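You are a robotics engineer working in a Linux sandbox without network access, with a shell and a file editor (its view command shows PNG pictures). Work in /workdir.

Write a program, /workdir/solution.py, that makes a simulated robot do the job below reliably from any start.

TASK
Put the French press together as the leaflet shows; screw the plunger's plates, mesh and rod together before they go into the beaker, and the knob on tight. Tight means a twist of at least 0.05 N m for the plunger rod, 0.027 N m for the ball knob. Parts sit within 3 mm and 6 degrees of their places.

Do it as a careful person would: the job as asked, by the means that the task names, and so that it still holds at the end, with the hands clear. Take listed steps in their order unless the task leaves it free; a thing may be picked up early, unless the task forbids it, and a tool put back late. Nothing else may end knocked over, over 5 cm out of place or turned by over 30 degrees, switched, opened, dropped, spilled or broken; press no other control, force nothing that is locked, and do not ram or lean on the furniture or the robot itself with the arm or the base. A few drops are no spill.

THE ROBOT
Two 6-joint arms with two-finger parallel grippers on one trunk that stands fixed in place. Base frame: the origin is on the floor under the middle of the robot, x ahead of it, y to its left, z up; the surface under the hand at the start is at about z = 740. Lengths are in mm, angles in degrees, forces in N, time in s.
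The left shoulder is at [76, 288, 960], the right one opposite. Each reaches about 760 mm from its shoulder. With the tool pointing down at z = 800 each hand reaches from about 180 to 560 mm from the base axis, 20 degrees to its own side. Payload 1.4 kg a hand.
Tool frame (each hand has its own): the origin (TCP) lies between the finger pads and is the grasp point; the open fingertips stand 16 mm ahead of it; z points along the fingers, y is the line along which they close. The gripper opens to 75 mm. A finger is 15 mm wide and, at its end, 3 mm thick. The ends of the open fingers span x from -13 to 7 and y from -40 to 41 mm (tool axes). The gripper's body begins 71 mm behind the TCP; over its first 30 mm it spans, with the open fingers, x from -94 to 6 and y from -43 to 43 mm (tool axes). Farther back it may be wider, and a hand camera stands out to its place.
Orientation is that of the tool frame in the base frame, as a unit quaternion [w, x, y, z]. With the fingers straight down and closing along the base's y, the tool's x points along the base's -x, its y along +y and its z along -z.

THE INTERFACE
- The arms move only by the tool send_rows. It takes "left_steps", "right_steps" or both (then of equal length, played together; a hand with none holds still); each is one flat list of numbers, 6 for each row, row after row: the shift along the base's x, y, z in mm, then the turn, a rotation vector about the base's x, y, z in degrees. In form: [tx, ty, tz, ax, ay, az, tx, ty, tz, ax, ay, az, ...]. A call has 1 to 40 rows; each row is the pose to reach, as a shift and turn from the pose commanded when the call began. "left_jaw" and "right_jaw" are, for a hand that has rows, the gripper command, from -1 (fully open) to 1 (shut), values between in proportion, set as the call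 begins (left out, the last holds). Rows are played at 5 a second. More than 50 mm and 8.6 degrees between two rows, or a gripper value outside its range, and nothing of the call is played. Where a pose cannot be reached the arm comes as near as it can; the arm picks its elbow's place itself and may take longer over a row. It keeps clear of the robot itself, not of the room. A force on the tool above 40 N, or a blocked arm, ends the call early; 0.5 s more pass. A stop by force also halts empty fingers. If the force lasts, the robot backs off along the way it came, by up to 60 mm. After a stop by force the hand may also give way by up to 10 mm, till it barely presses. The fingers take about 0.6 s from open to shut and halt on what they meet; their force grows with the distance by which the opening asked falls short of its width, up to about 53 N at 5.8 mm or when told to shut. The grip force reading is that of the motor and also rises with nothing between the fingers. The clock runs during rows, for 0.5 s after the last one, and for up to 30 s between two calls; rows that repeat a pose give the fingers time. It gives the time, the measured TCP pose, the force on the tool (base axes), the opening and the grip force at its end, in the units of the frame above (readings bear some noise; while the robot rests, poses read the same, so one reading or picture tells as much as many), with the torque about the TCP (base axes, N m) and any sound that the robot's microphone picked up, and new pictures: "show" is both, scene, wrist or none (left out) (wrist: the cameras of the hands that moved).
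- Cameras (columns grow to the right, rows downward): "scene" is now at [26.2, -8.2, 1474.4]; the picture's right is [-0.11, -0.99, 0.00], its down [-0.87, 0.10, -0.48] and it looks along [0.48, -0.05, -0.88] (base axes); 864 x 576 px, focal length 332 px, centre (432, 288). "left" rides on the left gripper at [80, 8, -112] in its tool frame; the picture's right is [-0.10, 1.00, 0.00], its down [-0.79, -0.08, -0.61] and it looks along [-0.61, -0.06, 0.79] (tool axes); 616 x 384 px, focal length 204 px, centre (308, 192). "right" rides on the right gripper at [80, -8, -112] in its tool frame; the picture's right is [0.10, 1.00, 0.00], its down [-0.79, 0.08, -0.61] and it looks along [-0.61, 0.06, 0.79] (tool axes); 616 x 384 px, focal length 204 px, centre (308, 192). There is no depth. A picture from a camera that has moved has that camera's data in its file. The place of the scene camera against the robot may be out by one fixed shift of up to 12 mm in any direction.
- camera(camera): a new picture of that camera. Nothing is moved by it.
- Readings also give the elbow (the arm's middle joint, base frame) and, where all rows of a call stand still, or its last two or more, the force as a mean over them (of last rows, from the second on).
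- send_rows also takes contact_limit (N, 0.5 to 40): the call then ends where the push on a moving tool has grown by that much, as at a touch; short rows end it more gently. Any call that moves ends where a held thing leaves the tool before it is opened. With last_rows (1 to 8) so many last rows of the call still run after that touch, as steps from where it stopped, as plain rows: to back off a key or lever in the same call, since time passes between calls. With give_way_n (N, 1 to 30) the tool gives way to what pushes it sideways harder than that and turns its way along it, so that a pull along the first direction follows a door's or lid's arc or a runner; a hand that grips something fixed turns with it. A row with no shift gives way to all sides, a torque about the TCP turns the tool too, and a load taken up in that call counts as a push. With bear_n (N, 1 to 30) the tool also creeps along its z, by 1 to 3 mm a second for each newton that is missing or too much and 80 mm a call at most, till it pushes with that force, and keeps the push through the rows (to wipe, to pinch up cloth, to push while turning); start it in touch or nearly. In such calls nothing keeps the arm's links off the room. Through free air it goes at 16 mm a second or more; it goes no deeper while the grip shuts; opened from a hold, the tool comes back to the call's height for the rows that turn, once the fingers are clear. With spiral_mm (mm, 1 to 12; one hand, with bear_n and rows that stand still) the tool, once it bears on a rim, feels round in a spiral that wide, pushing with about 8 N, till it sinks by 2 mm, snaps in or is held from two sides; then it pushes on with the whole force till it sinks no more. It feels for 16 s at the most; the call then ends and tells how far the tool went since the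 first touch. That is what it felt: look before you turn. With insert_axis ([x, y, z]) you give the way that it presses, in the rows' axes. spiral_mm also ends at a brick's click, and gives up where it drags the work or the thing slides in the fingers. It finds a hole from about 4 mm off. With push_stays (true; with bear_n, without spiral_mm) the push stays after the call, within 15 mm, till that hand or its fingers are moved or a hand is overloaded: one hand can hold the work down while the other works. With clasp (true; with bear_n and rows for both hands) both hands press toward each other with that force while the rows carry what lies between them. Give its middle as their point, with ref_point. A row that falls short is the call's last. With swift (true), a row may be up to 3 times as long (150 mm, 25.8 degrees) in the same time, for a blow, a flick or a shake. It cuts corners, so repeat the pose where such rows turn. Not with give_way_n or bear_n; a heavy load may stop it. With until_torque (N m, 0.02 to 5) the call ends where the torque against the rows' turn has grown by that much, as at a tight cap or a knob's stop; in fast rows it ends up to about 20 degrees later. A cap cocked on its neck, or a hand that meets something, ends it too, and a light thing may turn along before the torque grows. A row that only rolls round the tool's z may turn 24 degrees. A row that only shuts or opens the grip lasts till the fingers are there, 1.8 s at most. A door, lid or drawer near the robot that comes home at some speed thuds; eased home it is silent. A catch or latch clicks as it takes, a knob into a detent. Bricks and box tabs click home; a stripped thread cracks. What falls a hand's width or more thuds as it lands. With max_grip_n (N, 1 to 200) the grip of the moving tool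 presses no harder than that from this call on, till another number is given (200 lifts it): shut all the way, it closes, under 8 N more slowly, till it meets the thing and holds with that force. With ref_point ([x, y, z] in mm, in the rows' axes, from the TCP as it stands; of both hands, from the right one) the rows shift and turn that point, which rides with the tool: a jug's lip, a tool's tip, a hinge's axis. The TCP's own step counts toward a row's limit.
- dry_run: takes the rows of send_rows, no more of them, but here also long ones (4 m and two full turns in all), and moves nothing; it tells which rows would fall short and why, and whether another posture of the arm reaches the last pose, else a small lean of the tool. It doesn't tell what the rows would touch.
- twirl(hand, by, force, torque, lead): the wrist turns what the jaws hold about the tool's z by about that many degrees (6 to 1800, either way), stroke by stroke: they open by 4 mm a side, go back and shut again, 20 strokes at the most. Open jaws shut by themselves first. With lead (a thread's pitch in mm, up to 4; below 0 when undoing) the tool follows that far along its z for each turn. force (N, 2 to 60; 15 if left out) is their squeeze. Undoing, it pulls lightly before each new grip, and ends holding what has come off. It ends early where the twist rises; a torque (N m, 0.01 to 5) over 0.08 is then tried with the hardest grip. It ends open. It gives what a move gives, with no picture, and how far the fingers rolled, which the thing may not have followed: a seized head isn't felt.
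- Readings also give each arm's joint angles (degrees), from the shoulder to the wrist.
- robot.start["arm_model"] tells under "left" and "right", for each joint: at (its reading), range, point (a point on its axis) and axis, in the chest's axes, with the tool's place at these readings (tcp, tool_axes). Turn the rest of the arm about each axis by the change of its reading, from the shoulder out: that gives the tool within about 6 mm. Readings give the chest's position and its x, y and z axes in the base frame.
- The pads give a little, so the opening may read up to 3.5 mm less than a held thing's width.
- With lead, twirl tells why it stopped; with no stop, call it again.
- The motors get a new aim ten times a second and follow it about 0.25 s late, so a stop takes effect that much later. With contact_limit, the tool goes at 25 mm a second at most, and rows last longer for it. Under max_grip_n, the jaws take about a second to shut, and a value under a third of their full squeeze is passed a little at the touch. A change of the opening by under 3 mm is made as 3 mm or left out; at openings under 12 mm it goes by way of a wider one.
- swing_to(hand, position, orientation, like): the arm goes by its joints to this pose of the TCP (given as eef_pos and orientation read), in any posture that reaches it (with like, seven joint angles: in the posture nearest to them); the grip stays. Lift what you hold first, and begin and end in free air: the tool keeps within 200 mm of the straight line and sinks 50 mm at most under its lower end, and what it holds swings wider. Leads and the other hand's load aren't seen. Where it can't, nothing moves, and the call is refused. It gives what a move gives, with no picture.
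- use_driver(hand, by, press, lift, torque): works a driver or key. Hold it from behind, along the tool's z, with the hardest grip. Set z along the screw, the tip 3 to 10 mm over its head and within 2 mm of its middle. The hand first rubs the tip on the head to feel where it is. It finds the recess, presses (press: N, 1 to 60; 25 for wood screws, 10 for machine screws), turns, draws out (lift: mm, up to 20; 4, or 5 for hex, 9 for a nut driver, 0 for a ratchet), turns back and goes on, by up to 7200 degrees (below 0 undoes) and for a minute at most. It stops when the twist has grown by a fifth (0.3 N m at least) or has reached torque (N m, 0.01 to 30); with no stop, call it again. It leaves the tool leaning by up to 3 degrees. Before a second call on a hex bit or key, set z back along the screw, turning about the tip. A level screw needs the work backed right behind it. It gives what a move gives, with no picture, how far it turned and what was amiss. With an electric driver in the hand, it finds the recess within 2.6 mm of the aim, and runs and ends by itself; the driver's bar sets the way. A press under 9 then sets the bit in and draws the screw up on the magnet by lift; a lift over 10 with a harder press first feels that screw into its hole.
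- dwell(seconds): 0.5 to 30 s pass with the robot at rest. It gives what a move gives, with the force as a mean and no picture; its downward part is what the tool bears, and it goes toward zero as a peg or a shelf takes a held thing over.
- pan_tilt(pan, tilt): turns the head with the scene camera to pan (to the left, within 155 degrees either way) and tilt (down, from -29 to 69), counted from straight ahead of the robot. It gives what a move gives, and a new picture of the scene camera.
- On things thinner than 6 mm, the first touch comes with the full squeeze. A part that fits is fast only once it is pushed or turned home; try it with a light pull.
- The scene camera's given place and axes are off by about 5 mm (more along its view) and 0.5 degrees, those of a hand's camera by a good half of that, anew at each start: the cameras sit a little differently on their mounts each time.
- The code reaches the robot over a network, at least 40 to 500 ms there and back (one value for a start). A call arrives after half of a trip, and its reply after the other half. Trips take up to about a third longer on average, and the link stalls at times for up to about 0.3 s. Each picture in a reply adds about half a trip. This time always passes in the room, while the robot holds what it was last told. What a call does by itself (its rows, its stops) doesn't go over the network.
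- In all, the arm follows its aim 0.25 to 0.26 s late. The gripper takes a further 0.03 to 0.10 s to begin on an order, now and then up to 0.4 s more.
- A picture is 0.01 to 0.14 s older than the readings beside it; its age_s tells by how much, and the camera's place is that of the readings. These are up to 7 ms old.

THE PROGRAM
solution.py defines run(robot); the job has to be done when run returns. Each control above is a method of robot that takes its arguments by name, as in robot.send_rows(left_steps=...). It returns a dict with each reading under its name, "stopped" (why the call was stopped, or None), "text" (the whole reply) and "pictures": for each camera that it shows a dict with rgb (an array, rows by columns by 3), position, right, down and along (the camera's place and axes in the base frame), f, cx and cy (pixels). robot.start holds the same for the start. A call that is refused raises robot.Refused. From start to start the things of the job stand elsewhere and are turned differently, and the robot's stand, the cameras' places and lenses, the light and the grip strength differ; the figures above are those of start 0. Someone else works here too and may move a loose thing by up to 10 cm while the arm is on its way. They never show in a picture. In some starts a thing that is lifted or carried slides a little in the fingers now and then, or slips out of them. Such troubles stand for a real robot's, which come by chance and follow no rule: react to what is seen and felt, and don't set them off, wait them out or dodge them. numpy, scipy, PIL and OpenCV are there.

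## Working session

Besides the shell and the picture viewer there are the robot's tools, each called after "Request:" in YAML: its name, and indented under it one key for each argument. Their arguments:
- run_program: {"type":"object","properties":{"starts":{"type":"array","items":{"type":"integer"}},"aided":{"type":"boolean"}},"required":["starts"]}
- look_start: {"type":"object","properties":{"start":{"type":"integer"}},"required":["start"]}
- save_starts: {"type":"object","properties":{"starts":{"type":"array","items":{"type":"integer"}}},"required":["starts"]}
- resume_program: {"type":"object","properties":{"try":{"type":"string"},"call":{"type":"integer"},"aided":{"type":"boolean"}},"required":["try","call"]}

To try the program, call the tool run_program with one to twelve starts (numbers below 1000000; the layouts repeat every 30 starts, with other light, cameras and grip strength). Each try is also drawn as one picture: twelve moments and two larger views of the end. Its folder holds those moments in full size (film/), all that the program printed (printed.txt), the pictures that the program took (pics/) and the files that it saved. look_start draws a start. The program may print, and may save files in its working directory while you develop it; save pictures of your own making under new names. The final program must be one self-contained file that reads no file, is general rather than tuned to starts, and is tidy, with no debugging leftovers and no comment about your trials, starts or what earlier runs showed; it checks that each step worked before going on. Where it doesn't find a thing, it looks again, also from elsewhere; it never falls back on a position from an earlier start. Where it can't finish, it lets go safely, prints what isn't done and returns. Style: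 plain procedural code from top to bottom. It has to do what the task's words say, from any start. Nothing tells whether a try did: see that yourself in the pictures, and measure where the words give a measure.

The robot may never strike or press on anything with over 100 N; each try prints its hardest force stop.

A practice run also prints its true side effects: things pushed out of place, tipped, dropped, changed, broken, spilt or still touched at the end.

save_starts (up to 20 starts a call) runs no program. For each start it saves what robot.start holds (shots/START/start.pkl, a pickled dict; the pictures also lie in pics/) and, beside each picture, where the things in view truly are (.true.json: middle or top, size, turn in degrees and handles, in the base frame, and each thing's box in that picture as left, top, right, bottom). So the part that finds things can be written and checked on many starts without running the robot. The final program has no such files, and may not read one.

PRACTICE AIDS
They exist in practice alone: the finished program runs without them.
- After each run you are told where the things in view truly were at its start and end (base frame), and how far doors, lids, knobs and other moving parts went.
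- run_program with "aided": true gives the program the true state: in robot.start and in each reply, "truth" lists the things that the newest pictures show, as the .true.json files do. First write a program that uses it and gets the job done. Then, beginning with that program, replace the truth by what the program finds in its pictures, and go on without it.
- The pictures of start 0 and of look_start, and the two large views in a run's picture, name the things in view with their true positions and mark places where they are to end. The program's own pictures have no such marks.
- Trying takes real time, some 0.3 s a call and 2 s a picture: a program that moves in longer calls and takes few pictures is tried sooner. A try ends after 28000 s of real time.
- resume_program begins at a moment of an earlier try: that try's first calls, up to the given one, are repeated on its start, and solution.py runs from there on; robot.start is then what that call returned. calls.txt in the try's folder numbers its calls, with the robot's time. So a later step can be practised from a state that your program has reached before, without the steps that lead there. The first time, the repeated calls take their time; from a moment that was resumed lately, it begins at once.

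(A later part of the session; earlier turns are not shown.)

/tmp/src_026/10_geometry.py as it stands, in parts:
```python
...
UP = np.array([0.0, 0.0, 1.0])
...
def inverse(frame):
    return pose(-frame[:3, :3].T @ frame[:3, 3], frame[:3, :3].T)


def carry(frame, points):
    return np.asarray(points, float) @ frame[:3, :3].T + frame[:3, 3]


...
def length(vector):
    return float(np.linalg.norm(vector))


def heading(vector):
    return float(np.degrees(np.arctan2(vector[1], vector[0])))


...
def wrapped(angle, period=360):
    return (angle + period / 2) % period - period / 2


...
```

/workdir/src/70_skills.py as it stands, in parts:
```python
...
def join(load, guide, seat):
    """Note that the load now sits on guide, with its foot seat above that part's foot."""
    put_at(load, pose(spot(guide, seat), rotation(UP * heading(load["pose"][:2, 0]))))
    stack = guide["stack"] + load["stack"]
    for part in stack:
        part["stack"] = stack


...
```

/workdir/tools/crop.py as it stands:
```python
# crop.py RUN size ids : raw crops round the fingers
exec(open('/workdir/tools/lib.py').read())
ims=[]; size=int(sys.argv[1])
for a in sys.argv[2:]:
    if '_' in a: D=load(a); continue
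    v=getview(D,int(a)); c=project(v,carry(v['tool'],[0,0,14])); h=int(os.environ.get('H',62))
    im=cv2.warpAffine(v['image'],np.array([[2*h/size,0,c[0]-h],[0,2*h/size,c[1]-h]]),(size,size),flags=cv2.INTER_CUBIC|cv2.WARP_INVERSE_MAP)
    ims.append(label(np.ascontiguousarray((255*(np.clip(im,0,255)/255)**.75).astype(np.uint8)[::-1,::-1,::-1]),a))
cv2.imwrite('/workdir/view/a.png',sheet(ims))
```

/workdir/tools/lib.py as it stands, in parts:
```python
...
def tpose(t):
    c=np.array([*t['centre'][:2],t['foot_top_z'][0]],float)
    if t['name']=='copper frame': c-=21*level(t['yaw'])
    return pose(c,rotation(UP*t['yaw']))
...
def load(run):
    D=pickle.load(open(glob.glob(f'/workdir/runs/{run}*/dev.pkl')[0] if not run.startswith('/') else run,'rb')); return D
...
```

```bash
cd /workdir; W=170 tools/L 027_start18 | grep -n "" | sed -n 1,400p | awk -F: '$1>22' | cut -d: -f2- | head -90
```

```text
[55 175] best_stance pitch 24 twist 0
[56 181] v22 stand frame [538.3 -24.1 740.] m 0.61 502 y -151 dz -1.3 | 539 -24 740 t0 y-149
[57 183] v23 stand frame [539.2 -23.8 740.] m 0.63 521 y -147 dz -0.3 | 539 -24 740 t0 y-149
[62 189] v24 stand frame [539.2 -24.9 740.] m 0.47 621 y -151 dz -0.5 | 539 -24 740 t0 y-149
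[63 191] v25 held frame [538.7 -27.3 740.] m 0.34 583 NO! in [31.1 -34. 84.7] [-23.6 0.3] lean 0.3 op 4 | 537 -26 738 t4 y-154
[63 191] take frame 
[65 195] v26 held frame [531. -30.8 755.2] m 0.3 563 NO! in [31.1 -34. 84.7] [-23.6 0.3] lean 0.8 op 4 | 528 -32 753 t4 y-154
[65 195] best_stance pitch 24 twist 0
[66 200] v27 held frame [295.4 -29.5 759.] m 0.3 595 NO! in [31.1 -34. 84.7] [-23.6 0.3] lean 3.2 op 4.2 | 295 -29 757 t3 y-134
[73 214] let_go 
[73 214] v28 stand frame [298.8 -28.4 740.] m 0.64 524 y -131 dz 0.4 | 297 -29 740 t0 y-135
[73 214] FETCH_FRAME 
[73 214] best_stance pitch 3 twist 0
[74 218] v29 stand beaker [488.8 -360.2 744.] m 0.63 274 y 0 dz -0.6 | 491 -360 744 t0 y-97
[75 220] v30 stand beaker [489.5 -360.1 744.] m 0.63 309 y 0 dz 1.2 | 491 -360 744 t0 y-97
[78 224] v31 stand beaker [489.4 -360. 744.] m 0.6 360 y 0 dz 0.1 | 491 -360 744 t0 y-97
[79 227] v32 held beaker [489. -360.3 744.] m 0.61 348 in [3.2 -0.1 115.7] [-3.2 0.2] lean 0.2 op 59.6 | 491 -360 744 t0 y-97
[79 227] take beaker 
[81 230] v33 held beaker [487.3 -359.3 774.1] m 0.59 348 in [2.9 0.1 115.6] [-3.1 0.2] lean 0.7 op 59.6 | 489 -360 773 t1 y-97
[81 230] best_stance pitch 3 twist 0
[82 235] v34 held beaker [320.8 -3.5 860.9] m 0.37 349 in [2.6 0.6 115.5] [-2.9 -0.1] lean 3.1 op 59.6 | 318 -7 859 t3 y-40
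[82 235] v34 stand frame [297.4 -27.6 740.] m 0.47 371 y -132 dz -2.4 | 297 -29 740 t0 y-135
[84 239] v35 held beaker [298.3 -28. 844.7] m 0.5 348 in [1.7 -0. 115.4] [-2.5 0.2] lean 0.3 op 59.6 | 297 -29 843 t1 y-40
[84 239] v35 stand frame [298.2 -27.8 740.] m 0.58 385 y -129 dz -1.4 | 297 -29 740 t0 y-135
[88 243] v36 held beaker [298.9 -28.6 842.3] m 0.45 348 in [1.7 -0. 115.4] [-2.5 0.2] lean 0.3 op 59.6 | 297 -29 841 t1 y-40
[88 243] v36 stand frame [298.8 -28.2 740.] m 0.54 391 y -128 dz -1.5 | 297 -29 740 t0 y-135
[94 251] feel_down frame 87.48 
[95 251] v37 held beaker [299.9 -29.2 827.5] m 0.49 306 in [2. 0. 115.4] [-2.6 0.2] lean 0.3 op 59.6 | 297 -29 826 t1 y-40
[95 251] thread_on frame 10.52 
[101 262] feel_down frame 20.92 
[106 268] feel_down frame 10.64 
[109 274] let_go 
[109 274] v38 stand frame [298.8 -28.4 740.] m 0.66 461 y -128 dz -0.5 | 297 -29 740 t0 y-135
[109 274] SEAT_BEAKER 
[110 278] best_stance pitch 0 twist 30
[111 282] v39 stand mesh [496.2 241. 756.] m 0.71 74 y 0 dz -2.1 | 495 240 756 t0 y-90
[112 284] v40 stand mesh [494.4 240.4 756.] m 0.71 93 y 1 dz -0.7 | 495 240 756 t0 y-90
[114 286] v41 stand mesh [494.5 241.9 756.] m 0.68 104 y 1 dz -0 | 495 240 756 t0 y-90
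[115 290] v42 held mesh [495.3 241.8 756.] m 0.54 81 in [-3.8 0.6 7.7] [-0.1 -0.2] lean 0 op 48.8 | 495 240 756 t0 y-90
[115 290] take mesh 
[117 293] v43 held mesh [494.3 242.9 791.4] m 0.74 81 in [-3.8 0.6 8.9] [-0.2 -0.2] lean 0.6 op 48.8 | 495 241 792 t0 y-90
[117 293] best_stance pitch 0 twist 30
[118 296] v44 held mesh [432.6 250.8 797.] m 0.67 81 in [-3.8 0.5 8.1] [-0. -0.2] lean 0.2 op 48.8 | 433 249 797 t0 y-91
[118 296] v44 stand bottom plate [405.1 241.4 744.] m 0.81 172 y 30 dz 1.1 | 405 240 744 t0 y-90
[120 298] v45 held mesh [405.9 242.7 781.] m 0.76 81 in [-3.8 0.5 8.6] [0.3 -0.1] lean 0.1 op 48.8 | 406 243 781 t1 y-91
[120 298] v45 stand bottom plate [404.7 239.3 744.] m 0.61 82 y 30 dz -0.2 | 405 240 744 t0 y-90
[125 304] v46 held mesh [404.2 238.5 778.] m 0.71 81 in [-3.8 0.5 8.6] [0.6 -0.1] lean 0.3 op 48.8 | 405 238 779 t0 y-91
[125 304] v46 stand bottom plate [404.9 239.7 744.] m 0.65 60 y 30 dz -0.2 | 405 240 744 t0 y-90
[130 309] v47 held mesh [406.3 238.9 777.9] m 0.73 81 in [-3.8 0.5 8.7] [0.7 0.] lean 0.9 op 48.8 | 407 238 779 t0 y-91
[130 309] v47 stand bottom plate [405. 240.5 744.] m 0.6 72 y 30 dz -0.2 | 405 240 744 t0 y-90
[132 311] v48 held mesh [405.1 239.8 777.7] m 0.75 81 in [-3.8 0.5 8.7] [0.9 0.1] lean 0.9 op 48.8 | 406 238 778 t0 y-91
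[132 311] v48 stand bottom plate [404.8 241.3 744.] m 0.64 66 y 31 dz -0.8 | 405 240 744 t0 y-90
[137 317] v49 held mesh [403.7 240.8 777.5] m 0.74 81 in [-3.8 0.5 8.7] [1. 0.2] lean 0.8 op 48.8 | 404 239 778 t0 y-91
[137 317] v49 stand bottom plate [404.9 241.4 744.] m 0.65 63 y 32 dz 0.8 | 405 240 744 t0 y-90
[149 332] feel_down bottom plate 18.42 
[150 332] v50 held mesh [405.4 241. 745.4] m 0.86 11 in [-3.5 0.6 25.5] [-14.5 0.2] lean 14.5 op 48.8 | 406 240 763 t0 y-91
[153 336] v51 held mesh [404. 241.4 783.2] m 0.36 75 NO! in [-3.5 0.6 25.5] [-14.5 0.2] lean 30.6 op 48.4 | 406 240 796 t0 y-89
[153 336] v51 stand bottom plate [403.7 241. 744.] m 0.72 77 y 30 dz 0.5 | 404 240 744 t0 y-90
[156 340] v52 held mesh [403.3 240. 779.] m 0.34 77 NO! in [-3.5 0.6 25.5] [-14.5 0.2] lean 16 op 48.4 | 401 238 788 t14 y-89
[156 340] v52 stand bottom plate [403.5 239.7 744.] m 0.88 91 y 30 dz 0.9 | 404 240 744 t0 y-90
[164 351] feel_down bottom plate 18.37 
[165 351] v53 held mesh [403.2 239. 750.9] m 0.59 48 NO! in [-3.5 0.6 25.5] [-14.5 0.2] lean 7.6 op 48.4 | 401 237 771 t15 y-89
[165 351] thread_on bottom plate 11.63 
[168 357] let_go 
[168 357] sits mesh bottom plate False 
[172 369] >> send_rows stopped in row 7 (left hand): the force on the tool passed its limit at 40 N (the readings are from after the stop); the commanded pose is now the 
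[172 369] !!! stack_mesh Mishap('the left arm was stopped: stopped in row 7 (left hand): the force on the tool passed its limit at 40 N (the readings are from after the s
[173 371] >> send_rows None ['stops so far: 1,the hardest at 40 N']
[174 372] >> send_rows None ['stops so far: 1,the hardest at 40 N']
[174 372] RECOVER 
[174 372] best_stance pitch 0 twist 0
[175 379] >> send_rows None ['stops so far: 1,the hardest at 40 N']
[175 379] v55 stand mesh [388.5 233.6 754.] m 0.19 78 NO! y -1 dz -0.8 | -142 173 46 t0 y-119
[176 381] >> send_rows None ['stops so far: 1,the hardest at 40 N']
[177 384] >> send_rows None ['stops so far: 1,the hardest at 40 N']
[178 387] >> send_rows None ['stops so far: 1,the hardest at 40 N']
[178 387] find mesh True [56,57] [381.2 245.3 754.] | -142 173 46 t0 y-119
[178 387] best_stance pitch 0 twist 0
[179 392] >> send_rows None ['stops so far: 1,the hardest at 40 N']
[179 392] v58 stand mesh [379.5 245.8 754.] m 0.45 77 NO! y 0 dz -5.7 | -142 173 46 t0 y-119
[180 394] >> send_rows None ['stops so far: 1,the hardest at 40 N']
[181 397] >> send_rows None ['stops so far: 1,the hardest at 40 N']
[182 400] >> send_rows None ['stops so far: 1,the hardest at 40 N']
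[182 400] find mesh True [59,60] [381.2 244.8 754.] | -142 173 46 t0 y-119
[182 400] best_stance pitch 0 twist 0
[183 404] >> send_rows None ['stops so far: 1,the hardest at 40 N']
[183 404] v61 stand mesh [379.2 245.6 754.] m 0.45 77 NO! y 0 dz -5.9 | -142 173 46 t0 y-119
[184 406] >> send_rows None ['stops so far: 1,the hardest at 40 N']
[185 409] >> send_rows None ['stops so far: 1,the hardest at 40 N']
[186 412] >> send_rows None ['stops so far: 1,the hardest at 40 N']
```

```bash
cd /workdir; cat > /tmp/slips.py <<'E'
exec(open('/workdir/tools/lib.py').read())
import sys
for run in sorted(glob.glob('/workdir/runs/%s*'%sys.argv[1])):
    D=load(os.path.basename(run)+'/../'+os.path.basename(run)) if False else pickle.load(open(run+'/dev.pkl','rb'))
    print(os.path.basename(run))
    cur=None; seq=[]
    def flush():
        if seq:
            z=np.array([s[1] for s in seq]); 
            print('  ',cur[:8],'v%d'%seq[0][0],len(seq),'true-in-hand z:',' '.join('%.0f'%(a-z[0]) for a in z[:14]),'| est-true z:',' '.join('%.0f'%s[2] for s in seq[:14]))
    for i,v in enumerate(D['views']):
        for n,fr,held,m,c,ok in v['fits']:
            if held and n in v['T']:
                t=tpose(v['T'][n]); 
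                if n!=cur or i-seq[-1][0]>4: flush(); seq=[]; cur=n
                seq.append((i,carry(inverse(v['tool']),t[:3,3])[2],fr[2,3]-t[2,3]))
    flush()
E
python3 /tmp/slips.py 027 | cut -c1-150 | awk '{ if ($0 ~ /^0/) print; else { split($0,a,"|"); n=split(a[1],b," "); big=0; for(i=7;i<=n;i++) if (b[i]+0>5||b[i]+0<-5) big=1; if(big) print } }'
```

```text
027_start0
027_start11
   copper l v123 6 true-in-hand z: 0 3 7 5 5 5 | est-true z: -0 3 7 5 5 5
027_start12
027_start16
   plunger  v105 14 true-in-hand z: 0 6 6 6 6 6 6 6 6 6 7 7 7 6 | est-true z: -0 4 6 6 5 5 5 5 0 0 1 1 1 -0
027_start18
   mesh dis v42 12 true-in-hand z: 0 1 0 1 -0 -0 1 0 0 1 8 9 | est-true z: -0 -1 0 -0 -1 -1 -0 -1 -18 -13 -9 -20
027_start22
027_start27
027_start28
027_start3
027_start4
   copper f v25 3 true-in-hand z: 0 7 5 | est-true z: 0 8 6
027_start5
027_start9
```

```bash
cd /workdir; for s in 27 28; do echo == $s; W=170 tools/L 027_start$s | awk '/SINK_PLUNGER/{f=1} f' | grep -v "stand frame" | head -48; done
```

```text
== 27
[359 742] SINK_PLUNGER 
[360 747] best_stance pitch 0 twist 0
[361 751] v102 stand collar [462.6 -224.2 744.] m 0.78 196 y 1 dz 1.5 | 465 -227 744 t0 y-114
[362 753] v103 stand collar [462.9 -224.4 744.] m 0.76 242 y 2 dz 1.5 | 465 -227 744 t0 y-114
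[364 755] v104 stand collar [463.2 -224.2 744.] m 0.64 273 y 3 dz 1.6 | 465 -227 744 t0 y-114
[365 757] v105 held collar [463.5 -222.3 744.] m 0.56 258 in [-3.9 0.5 31.] [-0.2 0.1] lean 0.1 op 59.1 | 464 -225 744 t0 y-114
[365 757] take collar 
[367 760] v106 held collar [460.9 -222.8 775.1] m 0.7 254 in [-4.1 0.6 31.1] [0.4 -0.2] lean 0.4 op 59.1 | 462 -225 774 t1 y-114
[367 760] best_stance pitch 0 twist 0
[368 765] v107 held collar [317.1 5.5 952.8] m 0.79 256 in [-4.2 0.6 31.1] [0.9 -0.1] lean 6.7 op 59.1 | 317 2 950 t5 y-74
[371 770] v108 held collar [296.4 -11.9 887.5] m 0.75 252 in [-4.3 0.6 31.2] [1. -0.3] lean 0.4 op 59.1 | 297 -15 888 t1 y-74
[374 773] v109 held collar [296.7 -11.6 880.2] m 0.76 252 in [-4.2 0.6 31.1] [1. -0.3] lean 0.5 op 59.1 | 298 -14 881 t1 y-74
[376 775] v110 held collar [297.1 -11.6 879.] m 0.75 252 in [-4.2 0.6 31.1] [1. -0.3] lean 0.5 op 59.1 | 298 -14 880 t1 y-74
[379 779] v111 held collar [296.8 -12.1 877.6] m 0.78 251 in [-4.2 0.6 31.] [1. -0.3] lean 0.5 op 59.1 | 298 -14 878 t1 y-74
[380 779] v112 held collar [296.8 -12.1 877.5] m 0.78 252 in [-4.2 0.6 31.] [1. -0.3] lean 0.4 op 59.1 | 298 -14 878 t1 y-74
[390 792] feel_down frame 125.09 
[391 792] v113 held collar [296.7 -12.3 864.9] m 0.72 247 in [-4.1 0.6 31.1] [0.9 -0.3] lean 0.6 op 59.1 | 298 -14 866 t1 y-74
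[391 792] thread_on frame 9.91 
[391 792] feel_down frame 125.07 
[395 797] feel_down frame 119.23 
[398 802] let_go 
[398 802] sits collar frame True 
[398 802] v114 stand collar [297.5 -13.9 858.5] m 0.85 190 y 43 dz 1 | 299 -15 859 t0 y-74
[398 802] SEAT_COLLAR 
[398 802] best_stance pitch 0 twist 0
[399 807] v115 stand lid [335.1 -274. 744.] m 0.84 125 y 1 dz 1.6 | 338 -276 744 t0 y-114
[400 808] v116 stand lid [335.4 -273.4 744.] m 0.56 148 y 0 dz 2.5 | 338 -276 744 t0 y-114
[402 810] v117 stand lid [335.6 -273.9 744.] m 0.54 168 y 0 dz 2.6 | 338 -276 744 t0 y-114
[403 813] v118 held lid [335.5 -272.2 744.] m 0.52 148 in [-3.5 0.6 19.4] [-0.1 -0.] lean 0 op 58.5 | 338 -275 744 t1 y-113
[403 813] take lid 
[405 816] v119 held lid [333.6 -272.4 779.7] m 0.8 148 in [-3.6 0.6 18.2] [0.8 -0.] lean 0.6 op 58.5 | 336 -275 779 t1 y-113
[405 816] best_stance pitch 1 twist 0
[406 821] v120 held lid [317.3 11.7 952.6] m 0.89 148 in [-3.6 0.6 18.5] [0.9 0.1] lean 6.3 op 58.5 | 318 8 949 t5 y-68
[406 821] v120 stand collar [297.4 -12.1 858.5] m 0.8 182 y 44 dz 1.6 | 299 -15 859 t0 y-74
[408 823] v121 held lid [298.1 -11. 934.5] m 0.86 148 in [-3.6 0.6 18.6] [1. 0.2] lean 0.1 op 58.5 | 300 -13 934 t1 y-68
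[408 823] v121 stand collar [297.2 -13.3 858.5] m 0.87 127 y 44 dz 0.7 | 299 -15 859 t0 y-74
[412 828] v122 held lid [296.1 -13. 929.7] m 0.86 148 in [-3.6 0.5 18.5] [1. 0.3] lean 0.4 op 58.5 | 298 -15 928 t2 y-68
[412 828] v122 stand collar [297.5 -12.9 858.5] m 0.84 120 y 44 dz 0.8 | 299 -15 859 t0 y-74
[415 831] v123 held lid [296.6 -11.9 930.7] m 0.86 148 in [-3.6 0.5 18.4] [1. 0.4] lean 0.3 op 58.5 | 298 -14 930 t1 y-68
[415 831] v123 stand collar [297.5 -12.9 858.5] m 0.86 120 y 44 dz 1.2 | 299 -15 859 t0 y-74
[416 831] v124 held lid [296.7 -11.9 930.7] m 0.86 148 in [-3.6 0.5 18.4] [1. 0.4] lean 0.3 op 58.5 | 298 -14 930 t1 y-68
[416 831] v124 stand collar [297.5 -13. 858.5] m 0.85 120 y 44 dz 1.2 | 299 -15 859 t0 y-74
[417 831] v125 held lid [296.7 -11.9 930.8] m 0.88 147 in [-3.6 0.4 18.4] [1. 0.5] lean 0.4 op 58.5 | 298 -14 930 t1 y-68
[417 831] v125 stand collar [297.5 -13. 858.5] m 0.85 121 y 44 dz 1 | 299 -15 859 t0 y-74
[425 842] feel_down collar 56.05 
[426 842] v126 held lid [297.2 -11.8 914.2] m 0.85 146 in [-3.5 0.4 18.3] [1. 0.5] lean 0.4 op 58.5 | 298 -13 913 t1 y-68
[426 842] thread_on collar 11.45 
[430 848] feel_down collar 29.06 
== 28
[429 904] SINK_PLUNGER 
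[430 909] best_stance pitch 18 twist 0
[431 914] v114 stand collar [584.8 -191. 744.] m 0.39 219 y 0 dz -0.7 | 583 -189 744 t0 y-86
[432 916] v115 stand collar [584.7 -190.6 744.] m 0.34 265 y 0 dz 0.3 | 583 -189 744 t0 y-86
[434 918] v116 stand collar [584.1 -190. 744.] m 0.32 300 y -2 dz -0.9 | 583 -189 744 t0 y-86
[435 921] v117 held collar [584.2 -190.2 744.] m 0.31 270 in [2.2 0.3 28.1] [-18. -0.1] lean 0.2 op 58.5 | 583 -189 744 t0 y-86
[435 921] take collar 
[437 925] v118 held collar [581.8 -190.1 775.3] m 0.47 274 in [2.3 0.4 28.] [-18.5 -0.4] lean 1.4 op 58.5 | 580 -189 775 t1 y-86
[437 925] best_stance pitch 19 twist 0
[438 930] v119 held collar [402.3 -19.4 948.9] m 0.44 274 in [2.4 0.5 28.3] [-18.5 -0.4] lean 0.1 op 58.5 | 403 -16 948 t1 y-58
[441 937] v120 held collar [379.1 -38.9 888.3] m 0.43 267 in [2.4 0.5 28.3] [-18.4 -0.5] lean 0.4 op 58.5 | 378 -36 887 t1 y-59
[446 948] v121 held collar [378.8 -38. 877.8] m 0.42 263 in [2.3 0.5 28.3] [-18.3 -0.7] lean 0.4 op 58.5 | 378 -36 877 t1 y-59
[449 956] v122 held collar [378.6 -36.7 879.] m 0.43 262 in [2.3 0.5 28.3] [-18.3 -0.7] lean 0.5 op 58.5 | 379 -35 878 t1 y-59
[456 971] feel_down frame 124.9 
[457 971] v123 held collar [377.7 -36.7 865.1] m 0.41 261 in [2.3 0.5 28.3] [-18.3 -0.6] lean 0.5 op 58.5 | 377 -35 864 t1 y-59
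[457 971] thread_on frame 10.1 
[457 971] feel_down frame 124.9 
[460 979] feel_down frame 124.04 
[460 979] !!! seat_collar Mishap("the collar doesn't go home") 
[462 983] RECOVER 
[462 983] take collar 
[464 986] v124 held collar [375.6 -37.9 909.7] m 0.45 273 in [2.3 0.5 28.3] [-18.3 -0.7] lean 0.4 op 58.5 | 376 -36 908 t0 y-59
[464 986] best_stance pitch 19 twist 0
[465 989] v125 held collar [400.9 -19.6 950.6] m 0.43 273 in [2.4 0.5 28.3] [-18.4 -0.6] lean 0.1 op 58.5 | 400 -15 950 t1 y-59
[468 996] v126 held collar [380.8 -38.8 887.4] m 0.44 265 in [2.3 0.5 28.3] [-18.3 -0.7] lean 0.5 op 58.5 | 380 -36 886 t1 y-59
[473 1006] v127 held collar [378.2 -38.9 877.8] m 0.42 263 in [2.3 0.6 28.2] [-18.2 -0.9] lean 0.3 op 58.5 | 378 -37 877 t1 y-59
[475 1014] v128 held collar [378.6 -37.3 878.8] m 0.42 261 in [2.3 0.6 28.3] [-18.2 -0.9] lean 0.4 op 58.5 | 378 -36 878 t1 y-59
[476 1014] v129 held collar [378.7 -37.1 878.9] m 0.42 261 in [2.3 0.6 28.3] [-18.2 -0.8] lean 0.4 op 58.5 | 378 -35 878 t1 y-59
[482 1034] feel_down frame 125.49 
[483 1034] v130 held collar [378.3 -36.6 865.4] m 0.39 262 in [2.3 0.6 28.3] [-18.2 -0.8] lean 0.4 op 58.5 | 377 -35 864 t1 y-59
[483 1034] thread_on frame 9.51 
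[483 1034] feel_down frame 125.52 
[486 1043] feel_down frame 124.19 
[486 1043] !!! seat_collar Mishap("the collar doesn't go home") 
[488 1047] RECOVER 
[488 1047] take collar 
[490 1050] v131 held collar [376.1 -38.8 912.6] m 0.42 273 in [2.3 0.6 28.3] [-18.3 -0.8] lean 0.5 op 58.5 | 376 -36 911 t0 y-59
[490 1050] best_stance pitch 19 twist 0
[491 1054] v132 held collar [400.2 -19.6 949.3] m 0.44 273 in [2.3 0.6 28.3] [-18.4 -0.8] lean 0.2 op 58.5 | 400 -16 948 t1 y-59
[494 1062] v133 held collar [379.6 -39.1 887.3] m 0.44 265 in [2.3 0.6 28.3] [-18.3 -0.8] lean 0.4 op 58.5 | 378 -36 886 t1 y-59
[496 1069] v134 held collar [379. -39.2 878.5] m 0.43 262 in [2.3 0.6 28.3] [-18.2 -0.8] lean 0.4 op 58.5 | 378 -36 877 t1 y-59
[501 1081] v135 held collar [379.4 -37.7 879.3] m 0.42 260 in [2.3 0.5 28.3] [-18.2 -0.7] lean 0.3 op 58.5 | 379 -35 878 t1 y-59
[505 1091] v136 held collar [378.9 -36.7 879.3] m 0.43 261 in [2.3 0.5 28.3] [-18.3 -0.6] lean 0.3 op 58.5 | 379 -35 878 t1 y-59
[512 1106] feel_down frame 125.18 
[513 1106] v137 held collar [378.2 -36.9 865.1] m 0.41 261 in [2.3 0.5 28.3] [-18.3 -0.6] lean 0.4 op 58.5 | 378 -35 864 t1 y-59
[513 1106] thread_on frame 9.82 
[513 1106] feel_down frame 125.15 
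[516 1115] feel_down frame 124.1 
```

```bash
cd /workdir; cat > /tmp/moved.py <<'E'
exec(open('/workdir/tools/lib.py').read())
import sys
for run in sorted(glob.glob('/workdir/runs/%s*'%sys.argv[1])):
    try: D=pickle.load(open(run+'/dev.pkl','rb'))
    except: continue
    out=[]; last={}; held=set()
    for i,v in enumerate(D['views']):
        for n,fr,h,m,c,ok in v['fits']:
            if h: held.add(n)
        for n,t in v['T'].items():
            c=np.array(t['centre'][:3],float)
            if n in last and n not in held and length(c-last[n])>8 and not (n in('bottom plate',) and 'plunger rod' in held): out.append(f"{n} v{i} {np.round(c-last[n])}")
            last[n]=c
    print(os.path.basename(run),out[:5])
E
python3 /tmp/moved.py 02 | cut -c1-220; cat runs/027_start16/printed.txt; ls runs/027_start16
```

```text
020_start25 []
021_start25 []
022_start25 ['mesh disc v5 [-3.  1. 39.]', 'spring plate v5 [-3.  1. 39.]', 'mesh disc v6 [   2. -328.  115.]', 'spring plate v6 [   1. -328.  115.]', 'mesh disc v7 [-28.  35. -17.]']
023_start25 []
024_start25 []
025_start25 ['plunger rod v18 [-7. -4.  0.]']
026_start0 []
026_start11 []
026_start12 ['copper frame v22 [-53.  31.   0.]', 'copper frame v23 [-25.  15.   0.]']
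026_start18 []
026_start22 []
026_start5 []
027_start0 []
027_start11 []
027_start12 ['copper frame v22 [18. 60.  0.]', 'copper frame v23 [ 3. 12.  0.]']
027_start16 []
027_start18 ['bottom plate v55 [-23.   5.   0.]', 'plunger rod v55 [-4. -7.  1.]']
027_start22 []
027_start27 []
027_start28 []
027_start3 []
027_start4 []
027_start5 []
027_start9 []
the left hand doesn't reach [480. 363. 933.]
the left hand doesn't reach [485. 359. 933.]
the left hand doesn't reach [489. 352. 924.]
Not done: screwing the rod tight; the plunger in the beaker; the collar in the beaker; the lid on the collar; the knob on the rod; screwing the knob tight
calls.txt
dev.pkl
film
film.png
log.txt
pics
printed.txt
solution.py
```

```bash
cd /workdir; W=150 tools/L 027_start16 | awk '/STACK_MESH/{f=1} f' | grep -v " v[0-9]* stand" | cut -c1-140 | awk 'NR<8 || /rod|feel|thread|!!!|tighten|sits|pat/' | head -70
```

```text
[151 306] STACK_MESH 
[151 306] best_stance pitch 12 twist -30
[156 318] v58 held spring plate [563. 248.5 756.] m 0.99 92 in [-5.2 -0.1 9.2] [-11.9 0.2] lean 0 op 50.4 | 561 247 756 t0 y-91
[156 318] take spring plate 
[158 321] v59 held spring plate [560.8 248. 791.3] m 0.98 92 in [-5.2 -0.1 9.1] [-11.9 0.2] lean 0.6 op 50.4 | 559 247 791 t1 y-91
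[158 321] best_stance pitch 12 twist 30
[159 325] v60 held spring plate [502.7 358.3 795.9] m 0.97 92 in [-5.2 -0.1 9.1] [-11.8 0.2] lean 0.4 op 50.4 | 499 355 795 t1 y-20
[170 336] feel_down mesh 18.45 
[186 349] feel_down mesh 21.17 
[208 370] feel_down mesh 19.81 
[224 385] feel_down mesh 20.12 
[237 397] feel_down mesh 19.72 
[255 413] feel_down mesh 20.23 
[282 438] feel_down mesh 20.37 
[296 451] feel_down mesh 21.52 
[313 466] feel_down mesh 18 
[333 483] feel_down mesh 11.05 
[334 483] thread_on mesh 8.95 
[337 488] sits spring plate mesh True 
[346 502] v105 held rod [473.4 250.7 744.] m 0.71 65 in [6.2 0.2 124.3] [-3.1 0.2] lean 0 op 4.7 | 471 250 744 t0 y-92
[346 502] take rod 
[348 506] v106 held rod [470. 250.3 778.5] m 0.73 56 in [6.7 -0.2 125.4] [-3.3 0.4] lean 1.1 op 4.7 | 470 249 774 t0 y-86
[349 508] v107 held rod [517.5 343.1 798.9] m 0.65 57 in [6.7 -0.5 125.2] [-3.4 0.5] lean 5.7 op 4.7 | 509 341 793 t7 y-74
[351 510] v108 held rod [475.2 340. 780.7] m 0.8 56 in [7. -0.4 124.8] [-3.5 0.4] lean 0.3 op 4.7 | 474 338 775 t1 y-74
[356 515] v109 held rod [476.3 341.6 779.5] m 0.72 56 in [6.9 -0.2 124.7] [-3.5 0.3] lean 0.2 op 4.7 | 475 339 774 t1 y-74
[360 518] v110 held rod [476. 342.1 779.2] m 0.76 56 in [7. -0.1 124.8] [-3.5 0.3] lean 0.2 op 4.7 | 475 339 774 t1 y-74
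[365 523] v111 held rod [475.6 342.5 779.3] m 0.75 56 in [7.1 -0.2 124.6] [-3.6 0.3] lean 0.2 op 4.7 | 475 340 774 t1 y-74
[368 526] v112 held rod [475.8 342.7 779.1] m 0.69 56 in [7.1 -0.3 124.7] [-3.6 0.4] lean 0.6 op 4.7 | 474 340 774 t2 y-74
[375 533] feel_down spring plate 22.53 
[380 538] v113 held rod [476.1 343.8 774.4] m 0.75 55 in [5.1 -0.4 130.1] [-3.2 0.4] lean 1.5 op 4.7 | 472 341 774 t2 y-74
[385 542] v114 held rod [475.6 344.4 778.3] m 0.81 55 in [5. -0.4 130.3] [-3.2 0.4] lean 0.8 op 4.7 | 474 343 778 t0 y-73
[388 545] v115 held rod [476.2 341.8 778.5] m 0.81 55 in [4.9 -0.4 130.4] [-3.1 0.4] lean 0.7 op 4.7 | 474 341 778 t0 y-73
[389 545] v116 held rod [476.2 341.8 778.5] m 0.82 55 in [4.9 -0.4 130.4] [-3.1 0.4] lean 0.7 op 4.7 | 474 341 778 t0 y-73
[390 545] v117 held rod [476.2 341.8 778.5] m 0.82 55 in [4.9 -0.4 130.4] [-3.1 0.4] lean 0.7 op 4.7 | 474 341 778 t0 y-73
[397 554] feel_down spring plate 11.48 
[398 554] v118 held rod [476.2 342.3 767.5] m 0.83 55 in [5. -0.2 130.4] [-3.1 0.3] lean 0.4 op 4.7 | 474 341 768 t0 y-73
[398 554] thread_on spring plate 6.52 
[406 567] grip_at rod spring plate r-b 19 k-r -19 | 475 341 768 t0 y-73 | 476 -140 744 t0 y-92
[413 588] grip_at rod spring plate r-b -177 k-r -180 | 478 343 768 t0 y88 | 476 -140 744 t0 y-92
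[421 611] grip_at rod spring plate r-b -11 k-r 19 | 479 343 767 t0 y-111 | 476 -140 744 t0 y-92
[427 631] grip_at rod spring plate r-b 155 k-r -141 | 480 343 767 t0 y49 | 476 -140 744 t0 y-92
[432 650] grip_at rod spring plate r-b -36 k-r 57 | 481 344 766 t0 y-149 | 476 -140 744 t0 y-92
[438 671] grip_at rod spring plate r-b 129 k-r -103 | 482 345 766 t0 y11 | 476 -140 744 t0 y-92
[443 690] grip_at rod spring plate r-b -67 k-r 97 | 484 345 765 t0 y171 | 476 -140 744 t0 y-92
[449 711] grip_at rod spring plate r-b 100 k-r -64 | 484 346 765 t0 y-28 | 476 -140 744 t0 y-92
[455 731] grip_at rod spring plate r-b -95 k-r 135 | 486 347 764 t0 y133 | 476 -140 744 t0 y-92
[463 754] grip_at rod spring plate r-b 72 k-r -25 | 485 346 763 t0 y-67 | 476 -140 744 t0 y-92
[471 776] grip_at rod spring plate r-b -122 k-r 174 | 485 347 763 t0 y94 | 476 -140 744 t0 y-92
[477 797] grip_at rod spring plate r-b 43 k-r 13 | 487 348 762 t0 y-105 | 476 -140 744 t0 y-92
[488 826] grip_at rod spring plate r-b 21 k-r -147 | 479 358 762 t1 y55 | 476 -140 744 t0 y-92
[491 835] tighten rod spring plate True r-b 9 k-r -133 | 478 354 762 t0 y41 | 476 -140 744 t0 y-92
[495 841] grip_at rod spring plate r-b 9 k-r -133 | 480 356 762 t0 y41 | 476 -140 744 t0 y-92
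[498 847] tighten rod spring plate True r-b 6 k-r -130 | 480 354 762 t0 y38 | 476 -140 744 t0 y-92
[500 855] !!! screw_rod Mishap("the left hand doesn't reach [480. 363. 933.]") 
[509 873] grip_at rod spring plate r-b 6 k-r -131 | 483 356 762 t0 y39 | 476 -140 744 t0 y-92
[512 878] tighten rod spring plate True r-b 4 k-r -130 | 482 351 762 t0 y38 | 476 -140 744 t0 y-92
[517 885] grip_at rod spring plate r-b 4 k-r -130 | 485 352 762 t0 y38 | 476 -140 744 t0 y-92
[520 890] tighten rod spring plate True r-b 3 k-r -129 | 484 347 762 t0 y37 | 476 -140 744 t0 y-92
[522 899] !!! screw_rod Mishap("the left hand doesn't reach [485. 359. 933.]") 
[533 919] grip_at rod spring plate r-b 2 k-r -129 | 487 349 762 t0 y37 | 476 -140 744 t0 y-92
[536 924] tighten rod spring plate True r-b 1 k-r -129 | 486 344 762 t0 y37 | 476 -140 744 t0 y-92
[542 931] grip_at rod spring plate r-b 2 k-r -130 | 490 346 762 t0 y38 | 476 -140 744 t0 y-92
[545 937] tighten rod spring plate True r-b 1 k-r -130 | 489 340 762 t0 y38 | 476 -140 744 t0 y-92
[547 945] !!! screw_rod Mishap("the left hand doesn't reach [489. 352. 924.]") 
```

```bash
cd /workdir; grep -l "spiral\|bear_n" exp/* runs/*/solution.py | head; for r in runs/027_*; do echo -n "$(basename $r): "; awk '/ take /{p=$4; n=0} /feel_down/{n++} /thread_on/{printf "%s:%d ",p,n; n=0} /!!!/{printf "! "}' $r/log.txt; echo; done; W=150 tools/L 027_start16 | awk '/STACK_MESH/{f=1} f' | sed -n '3,40p' | cut -c1-150
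```

```text
runs/008_start11/solution.py
runs/008_start25/solution.py
runs/008_start5/solution.py
runs/009_start25/solution.py
runs/010_start11/solution.py
runs/010_start12/solution.py
runs/010_start18/solution.py
runs/010_start22/solution.py
runs/010_start25/solution.py
runs/010_start9/solution.py
027_start0: beaker:1 mesh:1 spring:1 rod:1 rod:1 collar:1 lid:1 knob:2 
027_start11: beaker:1 mesh:1 spring:1 rod:1 rod:1 collar:1 lid:1 knob:2 
027_start12: beaker:1 mesh:1 spring:1 rod:1 rod:1 ! rod:1 ! rod:1 ! 
027_start16: beaker:1 mesh:1 spring:10 rod:2 ! ! ! 
027_start18: beaker:1 mesh:2 ! ! ! 
027_start22: beaker:1 mesh:1 spring:1 rod:1 ! ! ! 
027_start27: beaker:1 mesh:1 spring:1 rod:1 rod:1 collar:1 lid:1 ! lid:1 ! lid:1 ! 
027_start28: beaker:1 mesh:1 spring:4 rod:1 rod:1 collar:1 ! collar:1 ! collar:1 ! 
027_start3: beaker:1 mesh:1 spring:1 rod:1 rod:1 collar:1 lid:1 ! ! ! 
027_start4: beaker:1 mesh:1 spring:1 rod:1 rod:1 collar:1 lid:1 ! ! ! 
027_start5: beaker:1 mesh:1 spring:1 rod:1 ! rod:1 ! rod:1 ! 
027_start9: beaker:1 mesh:1 spring:1 rod:1 ! ! ! 
[152 312] v55 stand spring plate [562.6 249.4 756.] m 0.99 89 y 52 dz 0.3 | 562 248 756 t0 y-92
[153 313] v56 stand spring plate [562.6 249.5 756.] m 0.99 91 y 88 dz 0.5 | 562 248 756 t0 y-92
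[155 315] v57 stand spring plate [563. 249.4 756.] m 0.99 92 y 88 dz 0.4 | 562 248 756 t0 y-92
[156 318] v58 held spring plate [563. 248.5 756.] m 0.99 92 in [-5.2 -0.1 9.2] [-11.9 0.2] lean 0 op 50.4 | 561 247 756 t0 y-91
[156 318] take spring plate 
[158 321] v59 held spring plate [560.8 248. 791.3] m 0.98 92 in [-5.2 -0.1 9.1] [-11.9 0.2] lean 0.6 op 50.4 | 559 247 791 t1 y-91
[158 321] best_stance pitch 12 twist 30
[159 325] v60 held spring plate [502.7 358.3 795.9] m 0.97 92 in [-5.2 -0.1 9.1] [-11.8 0.2] lean 0.4 op 50.4 | 499 355 795 t1 y-20
[159 325] v60 stand mesh [477.7 343.7 754.] m 0.7 88 y 74 dz -1.5 | 473 340 754 t0 y-15
[161 327] v61 held spring plate [477.8 344.4 781.1] m 0.97 92 in [-5.2 -0.1 9.1] [-11.8 0.2] lean 0.5 op 50.4 | 474 343 780 t1 y-19
[161 327] v61 stand mesh [476.7 341.9 754.] m 0.77 55 y 74 dz 3 | 473 340 754 t0 y-15
[164 329] v62 held spring plate [477.6 341.5 778.9] m 0.98 92 in [-5.2 -0.1 9.1] [-11.8 0.2] lean 0.5 op 50.4 | 473 340 778 t1 y-19
[164 329] v62 stand mesh [477.4 340.9 754.] m 0.8 48 y 74 dz 3.3 | 473 340 754 t0 y-15
[170 336] feel_down mesh 18.45 
[173 338] v63 held spring plate [478.2 340.4 777.1] m 0.98 92 in [-3.8 -0. 7.4] [-12.1 0.2] lean 0.3 op 50.4 | 475 339 775 t1 y-19
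[173 338] v63 stand mesh [477. 342.5 754.] m 0.85 42 y 74 dz -0.8 | 473 339 754 t0 y-15
[178 342] v64 held spring plate [478.4 342.4 777.7] m 0.97 92 in [-3.8 -0. 7.4] [-12.2 0.2] lean 0.4 op 50.4 | 476 340 776 t1 y-19
[178 342] v64 stand mesh [477.4 342.4 754.] m 0.83 45 y 74 dz 2.8 | 473 339 754 t0 y-15
[179 342] v65 held spring plate [478.4 342.4 777.7] m 0.98 92 in [-3.8 -0. 7.4] [-12.3 0.2] lean 0.5 op 50.4 | 476 340 776 t1 y-19
[179 342] v65 stand mesh [477. 342.9 754.] m 0.77 44 y 74 dz 2.8 | 473 339 754 t0 y-15
[180 342] v66 held spring plate [478.4 342.4 777.7] m 0.98 92 in [-3.8 -0. 7.4] [-12.4 0.2] lean 0.6 op 50.4 | 476 340 776 t1 y-19
[180 342] v66 stand mesh [477.4 342.4 754.] m 0.85 44 y 74 dz 2.8 | 473 339 754 t0 y-15
[181 342] v67 held spring plate [478.4 342.4 777.7] m 0.98 92 in [-3.8 -0. 7.4] [-12.4 0.2] lean 0.6 op 50.4 | 476 340 776 t1 y-19
[181 342] v67 stand mesh [477.3 342.4 754.] m 0.85 44 y 74 dz 2.8 | 473 339 754 t0 y-15
[186 349] feel_down mesh 21.17 
[191 353] v68 held spring plate [478.6 342.7 782.1] m 0.98 92 in [-4.8 -0.1 8.7] [-12.3 0.2] lean 0.6 op 50.4 | 474 340 781 t1 y-19
[191 353] v68 stand mesh [476.9 342. 754.] m 0.7 55 y 74 dz 2.9 | 472 339 754 t0 y-15
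[195 357] v69 held spring plate [479.9 342.9 778.4] m 0.98 92 in [-4.8 -0.1 8.7] [-12.2 0.2] lean 0.2 op 50.4 | 476 340 778 t0 y-19
[195 357] v69 stand mesh [476.7 342.1 754.] m 0.77 53 y 74 dz 3 | 472 339 754 t0 y-15
[200 362] v70 held spring plate [478.2 342.7 776.9] m 0.98 92 in [-4.8 -0.1 8.7] [-12.1 0.2] lean 0.3 op 50.4 | 474 340 776 t1 y-19
[200 362] v70 stand mesh [476.2 342.9 754.] m 0.79 44 y 74 dz 3 | 472 339 754 t0 y-15
[204 365] v71 held spring plate [478.4 343.2 777.7] m 0.97 92 in [-4.8 -0.1 8.7] [-12. 0.2] lean 0.3 op 50.4 | 475 340 777 t1 y-19
[204 365] v71 stand mesh [477. 342.3 754.] m 0.82 48 y 74 dz 3.2 | 472 339 754 t0 y-15
[208 370] feel_down mesh 19.81 
[212 373] v72 held spring plate [478.4 342.1 779.5] m 0.98 92 in [-4.8 -0.1 8.7] [-12. 0.2] lean 0.6 op 50.4 | 474 340 778 t1 y-19
[212 373] v72 stand mesh [477.1 341.5 754.] m 0.69 52 y 74 dz 2.9 | 473 339 754 t0 y-15
[217 378] v73 held spring plate [476.3 341.1 778.2] m 0.98 92 in [-4.8 -0.1 8.7] [-12. 0.2] lean 0.7 op 50.4 | 472 340 777 t1 y-19
[217 378] v73 stand mesh [476.8 340.4 754.] m 0.75 46 y 74 dz 3 | 473 339 754 t0 y-15
```

```bash
cd /workdir; for s in 3 4; do echo == $s; W=150 tools/L 027_start$s | awk '/SEAT_LID/{f=1} f' | head -24 | cut -d' ' -f3-; done
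```

```text
== 3
SEAT_LID 
best_stance pitch 0 twist 0
v129 stand knob [395.1 -190.9 744.] m 0.85 47 y 0 dz -0.6 | 396 -190 744 t0 y-93
v130 stand knob [395.3 -190.7 744.] m 0.85 54 y 0 dz -0.5 | 396 -190 744 t0 y-93
v131 stand knob [394.7 -190.3 744.] m 0.77 65 y 0 dz 0.2 | 396 -190 744 t0 y-93
v132 held knob [395.1 -191.6 744.] m 0.5 47 in [-1.3 -0.4 17.2] [-0.6 -0.1] lean 0 op 25.9 | 396 -190 744 t0 y-93
take knob 
v133 held knob [391.8 -193.1 777.3] m 0.64 46 in [-1.3 -0.4 16.7] [-0.6 -0.1] lean 0.8 op 25.9 | 393 -191 776 t1 y-93
best_stance pitch 1 twist 0
v134 held knob [333.2 3.3 954.6] m 0.61 42 NO! in [-1.3 -0.4 16.7] [-0.6 -0.1] lean 35.8 op 25.9 | 327 0 949 t6 y-63
v134 stand lid [308.2 -23.6 876.5] m 0.94 123 y 45 dz 1.5 | 307 -22 877 t0 y-48
v135 held knob [309.4 -23.6 935.5] m 0.7 46 in [-1.3 -0.4 16.6] [-0.6 -0.1] lean 0.3 op 25.9 | 308 -21 933 t0 y-63
v135 stand lid [308.2 -23.4 876.5] m 0.84 104 y 45 dz 1.9 | 307 -22 877 t0 y-48
v136 held knob [305.2 -20.5 932.] m 0.56 46 in [-1.3 -0.4 16.7] [-0.6 -0.1] lean 0.2 op 25.9 | 304 -19 930 t0 y-63
v136 stand lid [308.1 -23.2 876.5] m 0.86 107 y 45 dz 1.6 | 307 -22 877 t0 y-48
v137 held knob [305.2 -20.4 932.] m 0.57 46 in [-1.3 -0.4 16.7] [-0.6 -0.1] lean 0.2 op 25.9 | 304 -18 930 t0 y-63
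v137 stand lid [308.1 -23.3 876.5] m 0.85 107 y 45 dz 1.5 | 307 -22 877 t0 y-48
v138 held knob [299.5 -26.7 935.7] m 0.76 40 in [7.3 -0.4 13.1] [-40.3 -0.2] lean 43.9 op 25.9 | 304 -18 930 t0 y-63
v138 stand lid [308.2 -23.2 876.5] m 0.86 108 y 45 dz 1.6 | 307 -22 877 t0 y-48
v139 held knob [305.3 -19.5 931.4] m 0.62 40 in [7.2 -0.4 13.] [-40.3 -0.2] lean 0.3 op 25.9 | 304 -16 923 t44 y-57
v139 stand lid [306.9 -25.8 876.5] m 0.85 164 y 45 dz -0.5 | 307 -22 877 t0 y-48
feel_down lid 50.8 
v140 held knob [303.7 -23.3 928.8] m 0.64 40 in [7.2 -0.4 13.] [-40.3 -0.2] lean 0.4 op 25.9 | 302 -20 921 t44 y-57
v140 stand lid [307.1 -26.3 876.5] m 0.83 159 y 45 dz -0.5 | 307 -23 877 t0 y-48
== 4
SEAT_LID 
best_stance pitch 3 twist 0
v123 stand knob [494.3 -149.4 744.] m 0.89 47 y 0 dz -0.8 | 495 -153 744 t0 y-98
v124 stand knob [493.7 -149.1 744.] m 0.87 55 y 0 dz -0.6 | 495 -153 744 t0 y-98
v125 stand knob [493.7 -148.1 744.] m 0.68 64 y 0 dz 0.4 | 495 -153 744 t0 y-98
v126 held knob [493.4 -148. 744.] m 0.5 46 in [-2.1 -0.8 16.1] [-3.3 0.1] lean 0 op 26 | 494 -151 745 t0 y-98
take knob 
v127 held knob [490.6 -148.3 774.8] m 0.53 47 in [-2.1 -0.8 15.4] [-3.3 0.1] lean 0.8 op 26 | 491 -152 774 t1 y-98
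best_stance pitch 3 twist 0
v128 held knob [359.9 4.5 954.3] m 0.53 42 NO! in [-2.1 -0.8 15.4] [-3.3 0.1] lean 40.6 op 26 | 364 7 949 t4 y-71
v128 stand lid [343.6 -11.8 876.5] m 0.75 125 y 44 dz 2.4 | 344 -16 877 t0 y-61
v129 held knob [348.5 -7.4 935.2] m 0.65 41 in [-8.3 -0.8 13.9] [25.2 0.2] lean 28.9 op 26 | 343 -14 931 t1 y-71
v129 stand lid [344.2 -11.8 876.5] m 0.82 104 y 44 dz 2.6 | 344 -16 877 t0 y-61
!!! set_knob Mishap("the right hand doesn't reach [343. -11. 952.]") 
RECOVER 
take knob 
!!! set_knob Mishap("the right hand doesn't reach [341. -13. 1014.]") 
!!! recover Mishap("the right hand doesn't reach [341. -13. 1010.]") 
real 1197.85 cpu 116.82
```

```bash
cd /workdir; cat > /tmp/slips2.py <<'E'
exec(open('/workdir/tools/lib.py').read())
import sys
for run in sorted(glob.glob('/workdir/runs/%s*'%sys.argv[1])):
    try: D=pickle.load(open(run+'/dev.pkl','rb'))
    except: continue
    cur=None; prev=None; out=[]
    for i,v in enumerate(D['views']):
        for n,fr,held,m,c,ok in v['fits']:
            if held and n in v['T']:
                t=v['T'][n]; p=carry(inverse(v['tool']),np.array(t['centre'][:3],float)); yaw=wrapped(t['yaw']-heading(np.cross(v['tool'][:3,1],UP)))
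                if prev and prev[0]==n and i-prev[1]<2 and (abs(p[2]-prev[2][2])>2.6 or abs(wrapped(yaw-prev[3]))>3.5) and length(v['tool'][:3,3]-prev[4])<60: out.append(f"{n.split()[-1]} v{i} {np.round(p-prev[2]).astype(int)} y{wrapped(yaw-prev[3]):.0f} t{t['tilt']}")
                prev=(n,i,p,yaw,v['tool'][:3,3])
    print(os.path.basename(run),out[:6])
E
python3 /tmp/slips2.py 02 | cut -c1-260; for s in 5 9; do echo == $s; W=150 tools/L 027_start$s | awk '/STACK_SPRING/{f=1} f' | grep "rod\|feel\|thread" | head -14 | cut -d' ' -f3-; done
```

```text
020_start25 []
021_start25 []
022_start25 []
023_start25 []
024_start25 []
025_start25 []
026_start0 []
026_start11 []
026_start12 []
026_start18 []
026_start22 []
026_start5 []
027_start0 []
027_start11 []
027_start12 []
027_start16 ['rod v106 [-1 -1  7] y6 t0']
027_start18 []
027_start22 []
027_start27 []
027_start28 []
027_start3 ['knob v139 [-1  1 -1] y6 t44']
027_start4 []
027_start5 []
027_start9 []
== 5
v62 stand rod [406.4 152.3 744.] m 0.61 85 y 0 dz -0.2 | 405 149 744 t0 y-90
v63 stand rod [406.7 152.4 744.] m 0.56 96 y 0 dz -1.4 | 405 149 744 t0 y-90
v64 stand rod [406.6 152.4 744.] m 0.52 107 y 0 dz -1.7 | 405 149 744 t0 y-90
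v65 held rod [406.5 152.2 744.] m 0.6 65 in [-1.8 0. 124.1] [-0.4 0.] lean 0 op 4.6 | 404 149 744 t0 y-90
take rod 
v66 held rod [413.2 148.1 762.6] m 0.65 53 in [-12.4 -1.6 140.9] [4.4 0.8] lean 3.9 op 4.6 | 403 149 779 t1 y-90
v67 held rod [450.7 235.8 799.9] m 0.72 53 in [-12.4 -1.5 141.] [4.4 0.7] lean 6.2 op 4.6 | 435 233 816 t2 y-77
v68 held rod [404. 245.2 773.4] m 0.82 49 in [-10.2 -1.2 149.1] [3.1 0.5] lean 1.6 op 4.6 | 402 239 798 t5 y-77
v69 held rod [406.4 244.5 777.9] m 0.7 49 in [-10.3 -1.2 149.5] [3.1 0.5] lean 0.2 op 4.6 | 401 239 803 t3 y-77
feel_down spring plate 3.18 
v70 held rod [406.6 243.7 758.8] m 0.61 38 in [-10.4 -1.7 149.5] [3.2 0.8] lean 0.5 op 4.6 | 401 240 784 t3 y-77
thread_on spring plate 14.82 
!!! set_rod Mishap("the rod doesn't meet the stud") 
take rod 
== 9
v64 stand rod [413.1 89.8 744.] m 0.7 84 y 0 dz -1.5 | 416 97 744 t0 y-87
v65 stand rod [413.2 88.6 744.] m 0.59 94 y 0 dz -1.3 | 416 97 744 t0 y-87
v66 stand rod [412.8 89.8 744.] m 0.69 108 y 0 dz -1.2 | 416 97 744 t0 y-87
v67 held rod [413.3 88.3 744.] m 0.56 76 in [-3. 1. 124.6] [-0.1 0.2] lean 0.1 op 4.8 | 415 96 744 t0 y-87
take rod 
v68 held rod [419. 85. 777.2] m 0.65 64 in [-13.5 -0.9 128.2] [4.7 1.1] lean 4 op 4.8 | 414 97 780 t1 y-88
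v69 held rod [442.1 171.9 799.5] m 0.62 63 in [-13.7 -1.7 128.2] [4.8 1.5] lean 0.8 op 4.8 | 440 179 803 t4 y-75
v70 held rod [402.7 186. 773.6] m 0.75 58 in [-7.8 -1.3 136.5] [1.8 1.2] lean 3.4 op 4.8 | 408 191 784 t5 y-75
v71 held rod [409.3 181.8 776.6] m 0.62 58 in [-8.3 -1.5 136.3] [2. 1.3] lean 0.6 op 4.8 | 408 189 788 t2 y-75
feel_down spring plate 6.24 
v72 held rod [409.7 181.5 761.8] m 0.63 59 in [-8.6 -1.8 136.5] [2.1 1.4] lean 1.2 op 4.8 | 407 189 774 t2 y-75
thread_on spring plate 11.76 
!!! screw_rod Mishap('the fingers missed the rod') 
!!! screw_rod Mishap('the fingers missed the rod') 
```

```bash
cd /workdir; H=75 python3 tools/crop.py 420 027_start5 65 66 67 027_start16 105 106 107 108 027_start9 68
```

```text
(no output)
```

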